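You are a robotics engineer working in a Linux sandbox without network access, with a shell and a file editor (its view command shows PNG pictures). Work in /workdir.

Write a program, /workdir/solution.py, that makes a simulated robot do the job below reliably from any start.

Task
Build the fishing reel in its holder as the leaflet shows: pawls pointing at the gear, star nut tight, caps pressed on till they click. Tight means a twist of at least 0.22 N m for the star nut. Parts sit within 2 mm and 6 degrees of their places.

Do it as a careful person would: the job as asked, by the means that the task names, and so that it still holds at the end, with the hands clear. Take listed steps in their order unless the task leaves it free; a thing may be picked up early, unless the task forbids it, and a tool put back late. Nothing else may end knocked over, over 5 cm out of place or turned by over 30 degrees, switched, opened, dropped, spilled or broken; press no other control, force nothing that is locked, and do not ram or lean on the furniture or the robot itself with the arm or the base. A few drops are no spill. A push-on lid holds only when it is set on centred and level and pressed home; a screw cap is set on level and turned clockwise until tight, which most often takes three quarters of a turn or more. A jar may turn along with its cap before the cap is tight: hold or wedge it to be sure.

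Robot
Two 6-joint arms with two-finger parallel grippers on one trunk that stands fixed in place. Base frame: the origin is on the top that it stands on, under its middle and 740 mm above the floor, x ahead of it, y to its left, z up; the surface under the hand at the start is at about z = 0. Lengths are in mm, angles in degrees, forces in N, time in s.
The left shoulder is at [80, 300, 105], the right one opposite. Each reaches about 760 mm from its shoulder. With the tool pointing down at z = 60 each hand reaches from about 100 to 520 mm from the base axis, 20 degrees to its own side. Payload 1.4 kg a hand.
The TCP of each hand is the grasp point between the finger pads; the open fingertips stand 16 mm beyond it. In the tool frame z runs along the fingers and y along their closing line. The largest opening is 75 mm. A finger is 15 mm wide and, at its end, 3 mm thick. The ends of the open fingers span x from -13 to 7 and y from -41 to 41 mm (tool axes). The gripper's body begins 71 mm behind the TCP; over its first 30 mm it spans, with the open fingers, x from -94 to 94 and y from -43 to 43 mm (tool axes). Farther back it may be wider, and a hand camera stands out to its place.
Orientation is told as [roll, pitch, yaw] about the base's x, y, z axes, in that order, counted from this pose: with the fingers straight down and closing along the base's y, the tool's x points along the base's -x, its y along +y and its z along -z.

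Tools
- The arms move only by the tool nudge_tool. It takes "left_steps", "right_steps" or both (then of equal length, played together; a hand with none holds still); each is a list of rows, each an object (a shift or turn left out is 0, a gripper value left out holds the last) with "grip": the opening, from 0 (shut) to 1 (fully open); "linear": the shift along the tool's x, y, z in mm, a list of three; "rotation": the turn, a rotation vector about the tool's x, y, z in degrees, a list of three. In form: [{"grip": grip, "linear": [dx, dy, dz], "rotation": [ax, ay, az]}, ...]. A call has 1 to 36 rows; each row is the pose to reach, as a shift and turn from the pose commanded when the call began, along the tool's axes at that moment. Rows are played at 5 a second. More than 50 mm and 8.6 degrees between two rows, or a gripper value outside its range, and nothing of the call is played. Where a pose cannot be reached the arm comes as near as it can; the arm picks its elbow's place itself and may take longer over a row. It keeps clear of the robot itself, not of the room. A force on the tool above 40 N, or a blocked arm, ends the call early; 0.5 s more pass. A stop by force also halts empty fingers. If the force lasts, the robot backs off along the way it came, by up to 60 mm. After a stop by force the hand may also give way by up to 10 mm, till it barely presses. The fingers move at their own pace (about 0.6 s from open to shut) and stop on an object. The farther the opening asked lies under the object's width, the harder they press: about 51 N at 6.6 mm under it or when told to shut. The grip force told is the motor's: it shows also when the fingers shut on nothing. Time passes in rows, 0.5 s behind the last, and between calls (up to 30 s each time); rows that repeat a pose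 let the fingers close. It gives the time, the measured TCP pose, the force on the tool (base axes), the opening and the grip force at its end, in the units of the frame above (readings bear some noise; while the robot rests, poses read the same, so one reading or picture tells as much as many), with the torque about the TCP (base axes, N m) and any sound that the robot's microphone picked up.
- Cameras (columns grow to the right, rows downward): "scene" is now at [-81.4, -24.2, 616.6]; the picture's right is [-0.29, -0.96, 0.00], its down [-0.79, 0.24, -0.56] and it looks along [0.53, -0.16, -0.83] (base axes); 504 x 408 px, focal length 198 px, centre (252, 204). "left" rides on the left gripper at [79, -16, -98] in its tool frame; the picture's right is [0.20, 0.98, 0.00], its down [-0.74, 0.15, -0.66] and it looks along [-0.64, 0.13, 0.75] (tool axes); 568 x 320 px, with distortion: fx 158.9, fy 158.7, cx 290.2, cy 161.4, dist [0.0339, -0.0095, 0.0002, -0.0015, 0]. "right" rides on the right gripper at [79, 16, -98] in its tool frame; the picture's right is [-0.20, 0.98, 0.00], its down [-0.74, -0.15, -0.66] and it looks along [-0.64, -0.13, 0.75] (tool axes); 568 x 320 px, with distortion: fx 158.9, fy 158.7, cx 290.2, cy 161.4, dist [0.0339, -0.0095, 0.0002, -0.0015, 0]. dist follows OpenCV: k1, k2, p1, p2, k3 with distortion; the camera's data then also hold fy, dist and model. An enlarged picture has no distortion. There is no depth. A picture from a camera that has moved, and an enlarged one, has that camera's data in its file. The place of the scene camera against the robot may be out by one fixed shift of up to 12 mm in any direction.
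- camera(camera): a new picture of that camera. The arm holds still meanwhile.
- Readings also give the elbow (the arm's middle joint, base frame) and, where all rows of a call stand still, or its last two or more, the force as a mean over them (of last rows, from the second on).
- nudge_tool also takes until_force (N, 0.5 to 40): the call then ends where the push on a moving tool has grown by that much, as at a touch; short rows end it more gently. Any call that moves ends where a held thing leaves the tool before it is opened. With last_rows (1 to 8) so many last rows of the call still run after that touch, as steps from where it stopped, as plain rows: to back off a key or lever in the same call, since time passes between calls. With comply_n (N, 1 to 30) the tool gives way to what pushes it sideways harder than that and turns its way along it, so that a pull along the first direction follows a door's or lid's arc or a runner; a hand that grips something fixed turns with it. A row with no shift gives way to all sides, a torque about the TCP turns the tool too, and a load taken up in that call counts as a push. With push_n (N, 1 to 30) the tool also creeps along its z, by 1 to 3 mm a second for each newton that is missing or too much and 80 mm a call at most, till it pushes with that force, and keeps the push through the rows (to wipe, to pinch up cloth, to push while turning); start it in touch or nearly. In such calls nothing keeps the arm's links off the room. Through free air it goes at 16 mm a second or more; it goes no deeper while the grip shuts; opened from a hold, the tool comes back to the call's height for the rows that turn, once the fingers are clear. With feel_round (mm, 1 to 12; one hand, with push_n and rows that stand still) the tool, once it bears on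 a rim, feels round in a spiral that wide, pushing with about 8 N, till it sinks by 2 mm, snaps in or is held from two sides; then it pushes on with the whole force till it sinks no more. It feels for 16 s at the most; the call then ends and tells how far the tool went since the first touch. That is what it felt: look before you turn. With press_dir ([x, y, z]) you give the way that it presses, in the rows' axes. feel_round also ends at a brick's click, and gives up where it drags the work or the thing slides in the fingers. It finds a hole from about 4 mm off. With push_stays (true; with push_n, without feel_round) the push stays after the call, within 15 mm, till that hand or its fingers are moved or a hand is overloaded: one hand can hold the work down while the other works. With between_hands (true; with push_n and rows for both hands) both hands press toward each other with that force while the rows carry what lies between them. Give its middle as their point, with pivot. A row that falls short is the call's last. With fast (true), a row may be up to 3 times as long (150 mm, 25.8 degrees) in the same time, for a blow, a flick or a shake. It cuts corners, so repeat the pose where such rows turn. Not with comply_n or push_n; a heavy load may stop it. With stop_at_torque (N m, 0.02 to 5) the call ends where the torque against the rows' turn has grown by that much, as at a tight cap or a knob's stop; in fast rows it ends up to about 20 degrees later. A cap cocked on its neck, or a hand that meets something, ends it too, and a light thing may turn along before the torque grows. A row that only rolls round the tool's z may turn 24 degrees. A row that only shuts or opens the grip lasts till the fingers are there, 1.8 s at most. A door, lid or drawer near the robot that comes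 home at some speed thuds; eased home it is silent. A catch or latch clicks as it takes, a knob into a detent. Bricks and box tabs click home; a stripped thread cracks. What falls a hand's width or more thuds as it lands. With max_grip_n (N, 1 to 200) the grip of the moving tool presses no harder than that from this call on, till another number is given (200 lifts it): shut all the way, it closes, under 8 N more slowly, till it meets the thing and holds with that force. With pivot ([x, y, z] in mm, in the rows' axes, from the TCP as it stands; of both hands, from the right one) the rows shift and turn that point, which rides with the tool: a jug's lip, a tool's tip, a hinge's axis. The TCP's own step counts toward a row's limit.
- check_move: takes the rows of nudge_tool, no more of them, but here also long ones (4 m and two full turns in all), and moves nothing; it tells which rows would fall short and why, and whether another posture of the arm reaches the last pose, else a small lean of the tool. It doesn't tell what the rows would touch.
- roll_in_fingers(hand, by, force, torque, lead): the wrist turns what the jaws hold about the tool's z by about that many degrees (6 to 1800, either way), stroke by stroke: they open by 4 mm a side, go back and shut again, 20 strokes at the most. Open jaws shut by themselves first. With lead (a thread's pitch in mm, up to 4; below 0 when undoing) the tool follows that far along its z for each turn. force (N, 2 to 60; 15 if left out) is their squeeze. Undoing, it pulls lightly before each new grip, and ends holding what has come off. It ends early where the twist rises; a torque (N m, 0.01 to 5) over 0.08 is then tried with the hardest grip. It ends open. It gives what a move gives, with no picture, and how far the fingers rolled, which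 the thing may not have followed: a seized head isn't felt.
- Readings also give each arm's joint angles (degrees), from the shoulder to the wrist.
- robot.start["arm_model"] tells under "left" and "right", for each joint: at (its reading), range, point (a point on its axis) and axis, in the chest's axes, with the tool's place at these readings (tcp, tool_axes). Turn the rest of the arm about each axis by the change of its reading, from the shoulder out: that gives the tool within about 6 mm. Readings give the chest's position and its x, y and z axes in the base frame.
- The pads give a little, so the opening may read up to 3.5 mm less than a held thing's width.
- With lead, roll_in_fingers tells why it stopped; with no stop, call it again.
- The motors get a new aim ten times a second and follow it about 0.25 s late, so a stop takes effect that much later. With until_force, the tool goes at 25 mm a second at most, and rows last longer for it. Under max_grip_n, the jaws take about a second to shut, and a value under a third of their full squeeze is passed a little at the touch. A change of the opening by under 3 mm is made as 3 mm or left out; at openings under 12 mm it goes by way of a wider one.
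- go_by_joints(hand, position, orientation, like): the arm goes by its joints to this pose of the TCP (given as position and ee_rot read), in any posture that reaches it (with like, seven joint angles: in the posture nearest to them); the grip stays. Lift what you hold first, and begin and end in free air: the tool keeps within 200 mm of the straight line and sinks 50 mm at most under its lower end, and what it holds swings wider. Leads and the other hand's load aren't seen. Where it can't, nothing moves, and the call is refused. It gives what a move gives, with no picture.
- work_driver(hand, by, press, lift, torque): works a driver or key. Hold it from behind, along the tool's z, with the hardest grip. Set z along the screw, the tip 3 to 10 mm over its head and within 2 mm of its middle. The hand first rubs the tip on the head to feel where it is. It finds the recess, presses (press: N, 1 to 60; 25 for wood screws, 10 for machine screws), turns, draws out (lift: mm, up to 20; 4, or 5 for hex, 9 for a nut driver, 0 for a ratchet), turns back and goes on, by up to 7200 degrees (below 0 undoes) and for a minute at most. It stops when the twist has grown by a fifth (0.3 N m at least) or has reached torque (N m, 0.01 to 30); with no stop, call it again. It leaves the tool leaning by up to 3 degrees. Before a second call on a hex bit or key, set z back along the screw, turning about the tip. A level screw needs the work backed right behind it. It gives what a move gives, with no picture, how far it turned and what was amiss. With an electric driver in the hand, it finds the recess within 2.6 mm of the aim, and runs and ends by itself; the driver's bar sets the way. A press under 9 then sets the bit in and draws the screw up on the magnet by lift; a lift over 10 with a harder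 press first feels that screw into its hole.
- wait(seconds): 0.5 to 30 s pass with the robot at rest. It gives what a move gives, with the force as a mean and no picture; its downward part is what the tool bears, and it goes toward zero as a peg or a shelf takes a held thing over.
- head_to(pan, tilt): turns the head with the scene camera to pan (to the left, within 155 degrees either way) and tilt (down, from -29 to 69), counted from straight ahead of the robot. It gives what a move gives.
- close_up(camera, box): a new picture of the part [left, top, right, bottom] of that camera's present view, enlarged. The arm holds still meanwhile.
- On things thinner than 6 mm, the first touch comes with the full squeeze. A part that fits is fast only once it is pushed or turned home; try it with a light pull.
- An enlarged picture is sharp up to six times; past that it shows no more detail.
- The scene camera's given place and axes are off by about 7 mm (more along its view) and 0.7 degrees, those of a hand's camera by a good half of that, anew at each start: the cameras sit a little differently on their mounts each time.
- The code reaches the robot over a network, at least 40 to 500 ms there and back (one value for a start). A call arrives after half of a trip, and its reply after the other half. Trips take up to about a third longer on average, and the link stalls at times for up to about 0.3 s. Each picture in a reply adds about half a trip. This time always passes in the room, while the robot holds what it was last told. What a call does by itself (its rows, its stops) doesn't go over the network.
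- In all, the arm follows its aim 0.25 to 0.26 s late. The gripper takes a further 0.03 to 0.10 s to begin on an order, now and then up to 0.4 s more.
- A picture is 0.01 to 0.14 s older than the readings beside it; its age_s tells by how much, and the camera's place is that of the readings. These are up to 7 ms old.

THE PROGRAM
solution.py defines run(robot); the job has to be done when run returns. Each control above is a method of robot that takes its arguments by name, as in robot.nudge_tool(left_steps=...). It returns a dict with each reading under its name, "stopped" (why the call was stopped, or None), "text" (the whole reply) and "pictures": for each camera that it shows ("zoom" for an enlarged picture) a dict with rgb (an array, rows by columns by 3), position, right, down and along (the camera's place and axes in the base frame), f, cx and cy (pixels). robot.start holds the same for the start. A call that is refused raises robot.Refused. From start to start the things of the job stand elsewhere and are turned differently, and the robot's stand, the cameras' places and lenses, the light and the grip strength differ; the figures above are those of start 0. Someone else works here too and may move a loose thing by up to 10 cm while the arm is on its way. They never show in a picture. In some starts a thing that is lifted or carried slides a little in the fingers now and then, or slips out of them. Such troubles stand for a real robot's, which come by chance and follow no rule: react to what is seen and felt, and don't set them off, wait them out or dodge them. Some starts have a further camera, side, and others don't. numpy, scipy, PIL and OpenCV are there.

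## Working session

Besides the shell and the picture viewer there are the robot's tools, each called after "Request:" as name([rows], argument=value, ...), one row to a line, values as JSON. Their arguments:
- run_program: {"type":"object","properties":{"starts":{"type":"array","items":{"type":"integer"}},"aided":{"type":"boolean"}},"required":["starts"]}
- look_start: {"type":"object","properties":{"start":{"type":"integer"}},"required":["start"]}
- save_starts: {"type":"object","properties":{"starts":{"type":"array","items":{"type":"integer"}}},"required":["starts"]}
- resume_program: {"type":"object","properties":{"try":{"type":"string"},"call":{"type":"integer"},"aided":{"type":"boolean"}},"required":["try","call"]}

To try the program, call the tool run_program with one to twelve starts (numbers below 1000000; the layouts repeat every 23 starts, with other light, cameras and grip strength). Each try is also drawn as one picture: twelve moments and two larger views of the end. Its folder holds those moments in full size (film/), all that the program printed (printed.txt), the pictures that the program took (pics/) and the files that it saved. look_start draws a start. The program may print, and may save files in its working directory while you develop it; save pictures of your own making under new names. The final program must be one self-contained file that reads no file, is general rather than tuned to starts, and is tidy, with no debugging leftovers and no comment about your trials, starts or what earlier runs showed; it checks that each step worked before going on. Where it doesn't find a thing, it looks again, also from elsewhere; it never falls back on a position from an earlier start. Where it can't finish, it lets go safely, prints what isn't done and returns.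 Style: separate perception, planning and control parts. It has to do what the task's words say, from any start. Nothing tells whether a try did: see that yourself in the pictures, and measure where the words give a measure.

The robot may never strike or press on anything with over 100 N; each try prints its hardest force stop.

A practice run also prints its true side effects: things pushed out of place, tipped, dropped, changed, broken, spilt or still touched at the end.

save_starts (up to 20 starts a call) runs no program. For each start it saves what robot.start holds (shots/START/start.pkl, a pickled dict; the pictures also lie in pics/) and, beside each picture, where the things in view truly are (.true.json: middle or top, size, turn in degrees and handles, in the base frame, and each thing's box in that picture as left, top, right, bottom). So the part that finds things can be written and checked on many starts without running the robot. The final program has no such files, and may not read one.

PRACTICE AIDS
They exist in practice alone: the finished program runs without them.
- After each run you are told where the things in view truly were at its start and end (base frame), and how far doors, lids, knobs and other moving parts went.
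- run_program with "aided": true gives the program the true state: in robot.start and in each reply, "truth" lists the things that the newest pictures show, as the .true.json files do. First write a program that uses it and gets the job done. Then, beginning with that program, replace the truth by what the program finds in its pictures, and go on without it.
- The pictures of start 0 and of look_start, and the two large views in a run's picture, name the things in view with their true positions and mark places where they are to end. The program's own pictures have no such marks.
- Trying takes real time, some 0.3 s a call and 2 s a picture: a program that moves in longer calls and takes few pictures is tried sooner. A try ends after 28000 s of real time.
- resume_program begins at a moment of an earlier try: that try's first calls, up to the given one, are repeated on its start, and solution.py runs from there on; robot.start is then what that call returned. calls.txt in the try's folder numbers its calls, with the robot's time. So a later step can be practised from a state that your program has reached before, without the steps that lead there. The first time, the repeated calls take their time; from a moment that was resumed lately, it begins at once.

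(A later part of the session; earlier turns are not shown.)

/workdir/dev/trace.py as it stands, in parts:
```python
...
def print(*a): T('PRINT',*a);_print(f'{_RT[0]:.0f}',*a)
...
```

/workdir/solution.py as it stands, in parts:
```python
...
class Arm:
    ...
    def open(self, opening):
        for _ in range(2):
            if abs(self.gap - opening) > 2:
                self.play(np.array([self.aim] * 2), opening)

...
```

```bash
cd /workdir && for s in 124 126 129; do grep -h "MEASURE.*guard\|TRUTH line guard" runs/042_start$s/trace.txt | tail -8 | sed -E 's/ +/ /g' | cut -c1-130; echo; done; for s in 127 124 137; do echo == $s; awk '/==== FIT 1 /{f=1} /==== FIT 6/{f=0} f' runs/042_start$s/trace.txt | grep "MEASURE.*pawl\|TRUTH check pawl.* \(29\|30\|31\).0)\|====\|TURN" | sed -E 's/ +/ /g' | cut -c1-100; done
```

```text
2313.8 TRUTH line guard (309.0, 216.0, 59.0) 44.00 tilt 1
2317.6 TRUTH line guard (308.0, 216.0, 59.0) 44.00 tilt 1
2321.4 TRUTH line guard (309.0, 215.0, 51.0) 44.00 tilt 1
2323.4 TRUTH line guard (309.0, 215.0, 45.0) 44.00 tilt 1
2332.0 TRUTH line guard (309.0, 215.0, 44.0) 44.00
2335.4 MEASURE #554 line guard 0.69 423 [-0.5 1.2 2.9] 0.20 0.70 rival 0.30
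2363.8 MEASURE #562 line guard 0.68 360 [-0.6 1. 3.1] -0.10 0.20 rival 0.36
2391.5 MEASURE #569 line guard 0.68 360 [-0.8 1.1 3.1] -0.00 0.20 rival 0.36

1572.8 TRUTH line guard (311.0, 216.0, 59.0) 44.00 tilt 1
1573.7 TRUTH line guard (311.0, 216.0, 60.0) 44.00 tilt 1
1575.6 TRUTH line guard (310.0, 216.0, 51.0) 44.00 tilt 1
1577.2 TRUTH line guard (310.0, 216.0, 46.0) 44.00 tilt 1
1578.5 TRUTH line guard (310.0, 216.0, 45.0) 44.00 tilt 1
1583.6 TRUTH line guard (310.0, 216.0, 44.0) 44.00
1586.1 MEASURE #565 line guard 0.69 414 [-0.1 0.9 3.2] 0.20 0.70 rival 0.38
1605.8 MEASURE #572 line guard 0.69 349 [-0.1 0.8 2.4] -0.10 0.10 rival 0.41

2096.5 TRUTH line guard (351.0, -256.0, 59.0) -46.00 tilt 1
2097.7 TRUTH line guard (351.0, -255.0, 50.0) -46.00 tilt 1
2099.7 TRUTH line guard (351.0, -255.0, 46.0) -46.00 tilt 1
2101.4 TRUTH line guard (351.0, -255.0, 45.0) -46.00 tilt 1
2107.5 TRUTH line guard (351.0, -255.0, 44.0) -46.00
2110.3 MEASURE #562 line guard 0.59 415 [0.3 1. 2.8] -0.10 0.70 rival 0.28
2110.3 TRUTH line guard (353.0, -258.0, 44.0) -44.00
2131.6 MEASURE #569 line guard 0.60 340 [0.7 1. 2.5] 1.30 0.40 rival 0.32

== 127
 184.1 ==== FIT 1 pawl call 164 cpu 68
 223.0 TRUTH check pawl (334.0, 216.0, 29.0) 45.00 tilt 1
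 225.8 TRUTH check pawl (335.0, 216.0, 29.0) 45.00
 232.3 MEASURE #58 pawl 0.70 77 [ 0.4 0.3 -0.3] -0.10 1.20 rival 0.26
 232.3 ==== FIT 2 pawl call 213 cpu 73
 335.0 TRUTH check pawl (379.0, 262.0, 29.0) -179.00
 342.4 MEASURE #99 pawl 0.42 74 [-0.3 0.3 -0.1] -1.60 1.20 rival 0.23
 342.4 ==== FIT 3 gear call 304 cpu 81
 500.8 ==== FIT 4 bearing call 425 cpu 96
 621.4 ==== FIT 1 pawl call 526 cpu 108
 621.4 MEASURE #184 pawl 0.71 86 [-0.2 0.4 0.2] 1.50 1.70 rival 0.23
 621.4 ==== FIT 2 pawl call 529 cpu 109
 621.4 MEASURE #188 pawl 0.50 76 [ 0.1 -0.5 0.7] -12.30 0.30 rival 0.20
 621.4 TURN -16.78
 640.6 TRUTH check pawl (379.0, 262.0, 29.0) -175.00
 642.0 TRUTH check pawl (379.0, 260.0, 29.0) -158.00
 656.2 MEASURE #195 pawl 0.76 71 [-0.1 0.2 -0.5] -4.70 0.80 rival 0.23
 656.2 TURN -21.78
 680.3 TRUTH check pawl (380.0, 259.0, 29.0) -138.00
 680.3 MEASURE #202 pawl 0.68 100 [-0.3 0.3 -0.2] 19.80 1.20 rival 0.27
 680.3 ==== FIT 5 spool call 577 cpu 114
== 124
 162.0 ==== FIT 1 pawl call 94 cpu 44
 233.4 TRUTH check pawl (335.0, 143.0, 31.0) 42.00
 235.6 TRUTH check pawl (335.0, 143.0, 29.0) 42.00 tilt 1
 238.4 TRUTH check pawl (335.0, 143.0, 29.0) 42.00
 241.8 MEASURE #61 pawl 0.59 109 [-0.2 0. 0.3] -2.90 1.60 rival 0.35
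 241.8 TURN -3.16
 256.0 TRUTH check pawl (335.0, 143.0, 29.0) 40.00
 257.8 TRUTH check pawl (336.0, 143.0, 29.0) 43.00
 259.2 TRUTH check pawl (335.0, 143.0, 29.0) 43.00
 262.6 MEASURE #68 pawl 0.58 111 [ 0.1 -0.2 0.3] 0.70 1.30 rival 0.34
 262.6 ==== FIT 2 pawl call 159 cpu 50
 397.1 TRUTH check pawl (380.0, 188.0, 29.0) -133.00
 397.1 MEASURE #100 pawl 0.74 64 [-0.4 0.3 -1. ] 2.90 0.30 rival 0.27
 397.1 ==== FIT 3 gear call 235 cpu 59
 575.5 TRUTH check pawl (335.0, 144.0, 29.0) 43.00
 586.6 ==== FIT 4 bearing call 348 cpu 72
 811.0 ==== FIT 1 pawl call 491 cpu 88
 811.0 MEASURE #194 pawl 0.70 84 [-0.4 0.2 1.1] -0.10 1.70 rival 0.25
 811.0 TURN -3.29
 836.9 TRUTH check pawl (335.0, 144.0, 29.0) 42.00
 838.7 TRUTH check pawl (335.0, 144.0, 29.0) 46.00
 843.5 MEASURE #201 pawl 0.59 94 [-0.2 -0.7 -0.5] 7.10 0.70 rival 0.36
 843.5 TURN 3.57
 854.2 TRUTH check pawl (380.0, 188.0, 29.0) -132.00
 854.2 TRUTH check pawl (335.0, 144.0, 29.0) 47.00
 856.0 TRUTH check pawl (335.0, 144.0, 29.0) 44.00
 860.8 MEASURE #208 pawl 0.60 96 [ 0.1 -0.1 -0.5] -3.30 1.50 rival 0.35
 860.8 ==== FIT 2 pawl call 525 cpu 92
 860.8 MEASURE #212 pawl 0.84 102 [-0.5 0.8 -1.5] 0.60 0.90 rival 0.54
 860.8 ==== FIT 5 spool call 528 cpu 92
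 928.7 TRUTH check pawl (335.0, 145.0, 29.0) 44.00
== 137
 163.3 ==== FIT 1 pawl call 144 cpu 61
 297.6 TRUTH check pawl (286.0, 89.0, 29.0) 87.00
 300.4 TRUTH check pawl (286.0, 89.0, 29.0) 86.00
 305.4 MEASURE #65 pawl 0.68 91 [ 0.1 1.2 -0.4] -4.20 2.20 rival 0.27
 305.4 TURN -5.38
 313.9 TRUTH check pawl (287.0, 89.0, 29.0) 82.00
 319.8 MEASURE #72 pawl 0.67 108 [-0.2 0.4 -0. ] 1.80 1.40 rival 0.25
 319.8 TURN -4.03
 328.3 TRUTH check pawl (287.0, 89.0, 29.0) 87.00
 329.9 TRUTH check pawl (286.0, 88.0, 29.0) 91.00
 333.8 MEASURE #79 pawl 0.70 108 [-0.2 0.3 -0. ] 4.60 1.50 rival 0.29
 333.8 ==== FIT 2 pawl call 302 cpu 108
 525.3 TRUTH check pawl (286.0, 151.0, 29.0) -90.00 tilt 1
 526.5 TRUTH check pawl (286.0, 151.0, 29.0) -90.00 tilt 2
 527.6 TRUTH check pawl (286.0, 151.0, 29.0) -90.00
 540.4 MEASURE #118 pawl 0.57 63 [-0.3 -0.1 -0.9] 1.10 1.30 rival 0.24
 540.4 ==== FIT 3 gear call 479 cpu 154
 596.7 ==== FIT 4 bearing call 520 cpu 160
 708.0 ==== FIT 1 pawl call 604 cpu 168
 708.0 MEASURE #173 pawl 0.70 76 [-0.3 0.4 -0.3] -1.20 1.30 rival 0.22
 708.0 ==== FIT 2 pawl call 607 cpu 169
 708.0 MEASURE #177 pawl 0.76 83 [ 0. -0.3 0.4] -0.50 1.40 rival 0.54
 708.0 ==== FIT 5 spool call 610 cpu 169
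```

```bash
cd /workdir && awk '/==== FIT 2 /{f++} /==== FIT 3/{f=5} f==1' runs/042_start127/trace.txt | grep -v "slide\|follow.*\(holder\|back plate\)" | sed -E 's/ +/ /g' | cut -c1-170; grep -h "MEASURE.*guard" runs/04[12]*/trace.txt | sed -E 's/ +/ /g' | cut -d' ' -f 3-14 | awk '{printf "%s | ", $0} NR%2==0{print ""}'; grep -n "def pawl_shape" -A12 src/25_parts.py; grep -n "def guard_shape" -A14 src/25_parts.py
```

```text
 232.3 ==== FIT 2 pawl call 213 cpu 73
 232.3 plan pawl None
 234.8 travel left [[334, 200, 134], [266, 225, 134], [558, 552, 131], [565, 555, 79]]
 242.1 follow #59 pawl ok 0.57 60 tool [-0.2 1.7 1. ] [ 0.3 -0.2 -0. ] thing [ 1.2 -3. ] 1.40
 242.1 round #60 ['pawl 0.57 [597.5 568.6]'] err [ 0.2 0.7 -0.3 -5.1 0.4 -0.7 -16.5 -8.9 5.7]
 243.7 plan pawl None
 243.7 PICK left pawl [597.5 568.6 0. ] r 600 way 39 lean 44 spare 6.00
 243.7 travel left [[257, 396, 34], [594, 560, 34]]
 251.6 follow #61 pawl ok 0.61 96 tool [ 2.4 -1. -4.1] [-0.2 -0.2 -0.1] thing [-5.6 3.9] -1.20
 254.5 follow #62 pawl ok 0.55 96 tool [-2. 0.7 -0.6] [0. 0.3 0.1] thing [ 0.8 -0.2] -0.20
 258.6 felt 0.63
 260.7 TRUTH check pawl (591.0, 572.0, 8.0) 36.00 tilt 1
 262.1 closed 12.70 55.90
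 262.1 TRUTH check pawl (592.0, 572.0, 18.0) 36.00 tilt 1
 263.5 held #63 pawl 0.60 gap 12.70 d [-1.8 0.5 0.2] [ 0.1 1.1 -1.5] wide 0.53
 263.5 SET_DOWN left [440. 380. 0.]
 263.5 travel left [[590, 564, 70], [274, 350, 70], [434, 387, 70], [434, 387, 38]]
 263.5 TRUTH check pawl (411.0, 391.0, 62.0) -87.00 tilt 2
 272.1 TRUTH check pawl (427.0, 391.0, 27.0) -87.00 tilt 2
 273.7 held #64 pawl 0.71 gap 12.70 d [ 0. 0.1 -0.1] [-0.1 0.1 -0.3] wide 0.58
 273.7 TRUTH check pawl (428.0, 391.0, 15.0) -87.00 tilt 2
 275.4 TRUTH check pawl (429.0, 390.0, 10.0) -87.00 tilt 3
 276.8 TRUTH check pawl (428.0, 390.0, 8.0) -87.00 tilt 2
 277.9 TRUTH check pawl (429.0, 390.0, 8.0) -87.00 tilt 3
 278.9 TRUTH check pawl (428.0, 390.0, 5.0) -87.00 tilt 2
 282.0 TRUTH check pawl (428.0, 390.0, 5.0) -87.00
 284.3 plan pawl ('left', 2.2, 3)
 285.8 travel left [[434, 388, 69], [405, 373, 79]]
 290.8 follow #66 line guard ok 0.59 20 tool [-0.6 0.3 0.4] [-0. 0.1 0.1] thing [ 0.6 -0.8] 0.60
 290.8 follow #67 pawl ok 0.54 67 tool [ 0.7 -0.4 0.3] [-0. -0.2 -0.2] thing [-6.8 3.7] -0.40
 290.8 round #68 ['holder 0.64 [362.8 228.5]', 'line guard 0.61 [506.4 440. ]', 'pawl 0.57 [432.7 383.9]'] err [ 0.2 1. -0.2 -5.4 -0.2 -0.7 -17.3 -8.9 5.2]
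 292.5 plan pawl ('left', 2.2, 3)
 292.5 PICK left pawl [432.7 383.9 0. ] r 382 way 97 lean 3 spare 6.00
 292.5 travel left [[432, 383, 35]]
 297.4 follow #69 pawl ok 0.49 124 tool [-0.6 -0.7 1. ] [-0.1 0.2 -0.1] thing [0.3 2.7] 1.90
 299.7 follow #70 pawl ok 0.49 125 tool [0. 0.5 1.2] [0. 0. 0.] thing [-0. -0.4] 0.30
 303.0 felt 0.04
 305.0 TRUTH check pawl (429.0, 390.0, 5.0) -87.00
 306.4 closed 13.00 55.90
 306.4 TRUTH check pawl (429.0, 390.0, 18.0) -87.00
 307.9 held #71 pawl 0.37 gap 13.00 d [-0.8 -0.1 0. ] [ 0. 0.1 -0.2] wide 0.37
 307.9 travel left [[277, 269, 151], [388, 254, 151]]
 307.9 TRUTH check pawl (380.0, 266.0, 136.0) -179.00 tilt 1
 314.1 held #72 pawl 0.42 gap 13.00 d [-0.1 0.1 -0. ] [ 0. -0. 0.7] wide 0.44
 314.1 TRUTH check pawl (379.0, 262.0, 129.0) -179.00
 316.2 TRUTH check pawl (379.0, 262.0, 51.0) -179.00
 318.4 held #76 pawl 0.41 gap 13.00 d [ 0.1 -0.1 0. ] [-0. 0. 0.1] wide 0.31
 318.4 TRUTH check pawl (378.0, 262.0, 46.0) -179.00
 320.2 held #80 pawl 0.32 gap 13.00 d [ 0. -0. 0.] [-0. 0. 1.2] wide 0.26
 320.2 TRUTH check pawl (378.0, 262.0, 41.0) -178.00 tilt 1
 322.0 held #84 pawl 0.40 gap 13.00 d [-0. 0. 0.] [-0. 0. 0.3] wide 0.27
 322.0 TRUTH check pawl (379.0, 262.0, 39.0) -177.00
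 323.8 TRUTH check pawl (379.0, 262.0, 41.0) -177.00
 324.9 TRUTH check pawl (382.0, 262.0, 40.0) -177.00 tilt 1
 326.7 TRUTH check pawl (378.0, 263.0, 42.0) -177.00
 327.7 held #88 pawl 0.41 gap 13.00 d [-0. 0. 0.] [-0.1 0. -1.4] wide 0.21
 327.7 TRUTH check pawl (378.0, 264.0, 40.0) -179.00
 329.4 held #92 pawl 0.39 gap 13.00 d [-0.1 0. -0. ] [-0. 0. -0.1] wide 0.26
 329.4 TRUTH check pawl (380.0, 264.0, 40.0) -178.00
 331.2 TRUTH check pawl (377.0, 264.0, 40.0) -179.00 tilt 1
 332.3 TRUTH check pawl (379.0, 263.0, 40.0) -179.00
 333.4 TRUTH check pawl (379.0, 262.0, 32.0) -179.00
 335.0 TRUTH check pawl (379.0, 262.0, 29.0) -179.00
 342.4 MEASURE #99 pawl 0.42 74 [-0.3 0.3 -0.1] -1.60 1.20 rival 0.23
#612 line guard 0.71 405 [-0.6 1.2 3. ] 0.50 0.70 rival | #619 line guard 0.71 348 [-0.7 1.1 2.8] -0.10 0.30 rival 0.39 | 
#626 line guard 0.71 358 [-0.8 1.2 2.9] 0.00 0.20 rival 0.38 | #532 line guard 0.64 412 [-0.5 1.1 3.2] 0.10 0.50 rival 0.30 | 
#539 line guard 0.64 352 [-0.9 1. 2.9] -0.20 0.30 rival 0.35 | #546 line guard 0.63 343 [-1. 1. 3.] 0.10 0.30 rival 0.33 | 
#513 line guard 0.67 395 [-0.6 1.1 3.1] 0.10 0.80 rival 0.33 | #520 line guard 0.66 341 [-1.1 1. 3.3] -0.10 0.40 rival 0.37 | 
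#527 line guard 0.66 341 [-1.1 0.9 3.2] 0.10 0.40 rival 0.37 | #530 line guard 0.68 441 [-0.7 1. 3.3] -0.00 0.70 rival 0.29 | 
#537 line guard 0.56 331 [-1.4 0.6 1.1] 0.20 0.70 rival 0.40 | #543 line guard 0.69 428 [ 0.5 -0.9 2.9] 0.30 0.40 rival | 
#551 line guard 0.67 352 [ 0.8 -1.1 2.8] 0.10 0.30 rival | #558 line guard 0.67 355 [ 0.8 -1.1 2.8] -0.10 0.40 rival | 
#530 line guard 0.69 422 [0.4 0.7 2.5] -0.20 0.80 rival 0.32 | #583 line guard 0.68 409 [ 0.4 -1.1 3.1] 0.10 0.40 rival | 
#591 line guard 0.68 338 [ 0.4 -1. 2.8] 0.00 0.10 rival | #598 line guard 0.68 347 [ 0.5 -1. 2.7] -0.10 0.10 rival | 
#569 line guard 0.62 393 [0.3 1.4 2.7] -0.10 1.30 rival 0.30 | #576 line guard 0.61 333 [-0.1 1.1 2. ] -0.00 0.60 rival | 
#620 line guard 0.66 395 [-0.1 0.9 2.7] -0.00 0.80 rival 0.31 | #627 line guard 0.56 310 [-1.6 0.5 1.2] 0.50 0.60 rival 0.39 | 
#547 line guard 0.69 322 [-0.4 -0.3 1. ] 0.50 0.90 rival | #828 line guard 0.31 409 [ 0.2 -0. 1. ] 8.40 0.70 | 
#517 line guard 0.69 425 [-0.4 -0.7 2.1] -0.20 0.70 rival 0.29 | #551 line guard 0.71 409 [-0.4 1. 2.1] 0.20 0.70 rival 0.40 | 
#524 line guard 0.71 314 [ 0.5 -0.1 0.5] 0.20 0.80 rival | #554 line guard 0.69 423 [-0.5 1.2 2.9] 0.20 0.70 rival 0.30 | 
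#562 line guard 0.68 360 [-0.6 1. 3.1] -0.10 0.20 rival 0.36 | #569 line guard 0.68 360 [-0.8 1.1 3.1] -0.00 0.20 rival 0.36 | 
#565 line guard 0.69 414 [-0.1 0.9 3.2] 0.20 0.70 rival 0.38 | #572 line guard 0.69 349 [-0.1 0.8 2.4] -0.10 0.10 rival 0.41 | 
#572 line guard 0.70 440 [-0.7 -0.7 2.4] 0.30 2.40 rival 0.29 | #562 line guard 0.59 415 [0.3 1. 2.8] -0.10 0.70 rival 0.28 | 
#569 line guard 0.60 340 [0.7 1. 2.5] 1.30 0.40 rival 0.32 | #563 line guard 0.66 415 [-0.1 -1.2 2.4] -0.40 0.90 rival 0.31 | 
#559 line guard 0.65 449 [0.1 1. 2.3] -0.20 0.50 rival 0.36 | #574 line guard 0.69 429 [-0.2 -0.5 2.2] -0.30 0.50 rival 0.41 | 
73:def pawl_shape():
74-    def teardrop(radius, z):
75-        start = math.degrees(math.acos(radius / 15.2))
76-        return [(15.2, 0, z)] + [radius * heading(a) + z * UP for a in np.linspace(start, 360 - start, 15)]
77-    return Shape([Block(teardrop(7.3, 0), teardrop(7.3, 9), show="top"), Lines(teardrop(7.5, 0), True, 0.4),
78-                  Lathe([], rings=[(3.83, 9, 1), (3.27, 8.4, 0.6)])])
79-
80-
81-def gear_shape():
82-    teeth = np.array([(16.85 if k % 2 else 19.25) * heading(11.25 * k) for k in range(32)])
83-    return Shape([Lines(teeth + 8.3 * UP, True), Lines(teeth, True, 0.6),
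84-                  Lathe([(16.85, 0), (16.85, 8.3)], [(6.2, 0), (6.2, 8.3)], weight=0),
85-                  Lathe([(10, 8.3), (10, 9)], [(6.2, 8.3), (6.5, 9)], [(6.5, 9, 1.5), (6.15, 8.5, 1), (10, 9, 0.2)])])
67:def guard_shape():
68-    legs = [Lathe([(7, 0), (7, 15.6), (4.45, 20.5), (4.45, 32.4)], [(4.8, 0), (3.7, 1.1), (3.7, 15)],
69-                  [(7, 0, 0.5), (7, 15.6, 1), (3.7, 1.1, 1.5)], (s * 18, 0)) for s in (-1, 1)]
70-    return Shape([Bar(-22.8, 22.8, -5.9, 5.9, 32.3, 41, 1.65, 1.5)] + legs)
71-
72-
73-def pawl_shape():
74-    def teardrop(radius, z):
75-        start = math.degrees(math.acos(radius / 15.2))
76-        return [(15.2, 0, z)] + [radius * heading(a) + z * UP for a in np.linspace(start, 360 - start, 15)]
77-    return Shape([Block(teardrop(7.3, 0), teardrop(7.3, 9), show="top"), Lines(teardrop(7.5, 0), True, 0.4),
78-                  Lathe([], rings=[(3.83, 9, 1), (3.27, 8.4, 0.6)])])
79-
80-
81-def gear_shape():
```

```bash
cd /workdir && ls && wc -l src/*.py && cat mk.sh && ./mk.sh dev/trace.py && python3 -c "import ast;ast.parse(open('solution.py').read());print('ok')"
```

```text
ctx.py
dev
dig.py
dimfit.py
e1.py
e2.py
ed.py
exp
f.sh
ins.py
lab.py
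m1.py
m2.py
m3.py
m4.py
m5.py
m6.py
m7.py
m8.py
m9.py
mk.sh
mk_all.sh
mock.py
mont.py
nearstat.py
pics
pm.py
rect.py
res.py
runs
sfm.py
shots
show.py
snap.sh
snaps
solution.py
src
start0
survey.py
t1.py
t10.py
t100.py
t101.py
t102.py
t103.py
t104.py
t105.py
t106.py
t11.py
t12.py
t13.py
t2.py
t20.py
t21.py
t22.py
t23.py
t24.py
t25.py
t26.py
t27.py
t28.py
t3.py
t30.py
t31.py
t32.py
t33.py
t34.py
t4.py
t40.py
t41.py
t42.py
t5.py
t50.py
t51.py
t52.py
t6.py
t60.py
t7.py
t70.py
t71.py
t72.py
t73.py
t8.py
t80.py
t9.py
t90.py
t91.py
t92.py
t93.py
t94.py
t95.py
t96.py
t97.py
t98.py
t99.py
tr.sh
trace.txt
v
    17 src/00_head.py
   122 src/10_geometry.py
    89 src/15_kinematics.py
   292 src/20_solids.py
   224 src/25_parts.py
   275 src/30_vision.py
    43 src/35_cameras.py
   307 src/40_finding.py
   186 src/42_scene.py
   231 src/45_hand_eye.py
   469 src/55_planning.py
   274 src/60_control.py
   758 src/70_job.py
  3287 total
#!/bin/bash
# mk.sh [exp files...] : build solution.py from src + extras
cd /workdir; cat src/*.py "$@" > solution.py; python3 -c "compile(open('solution.py').read(),'s','exec')"; wc -l solution.py
3436 solution.py
ok
```

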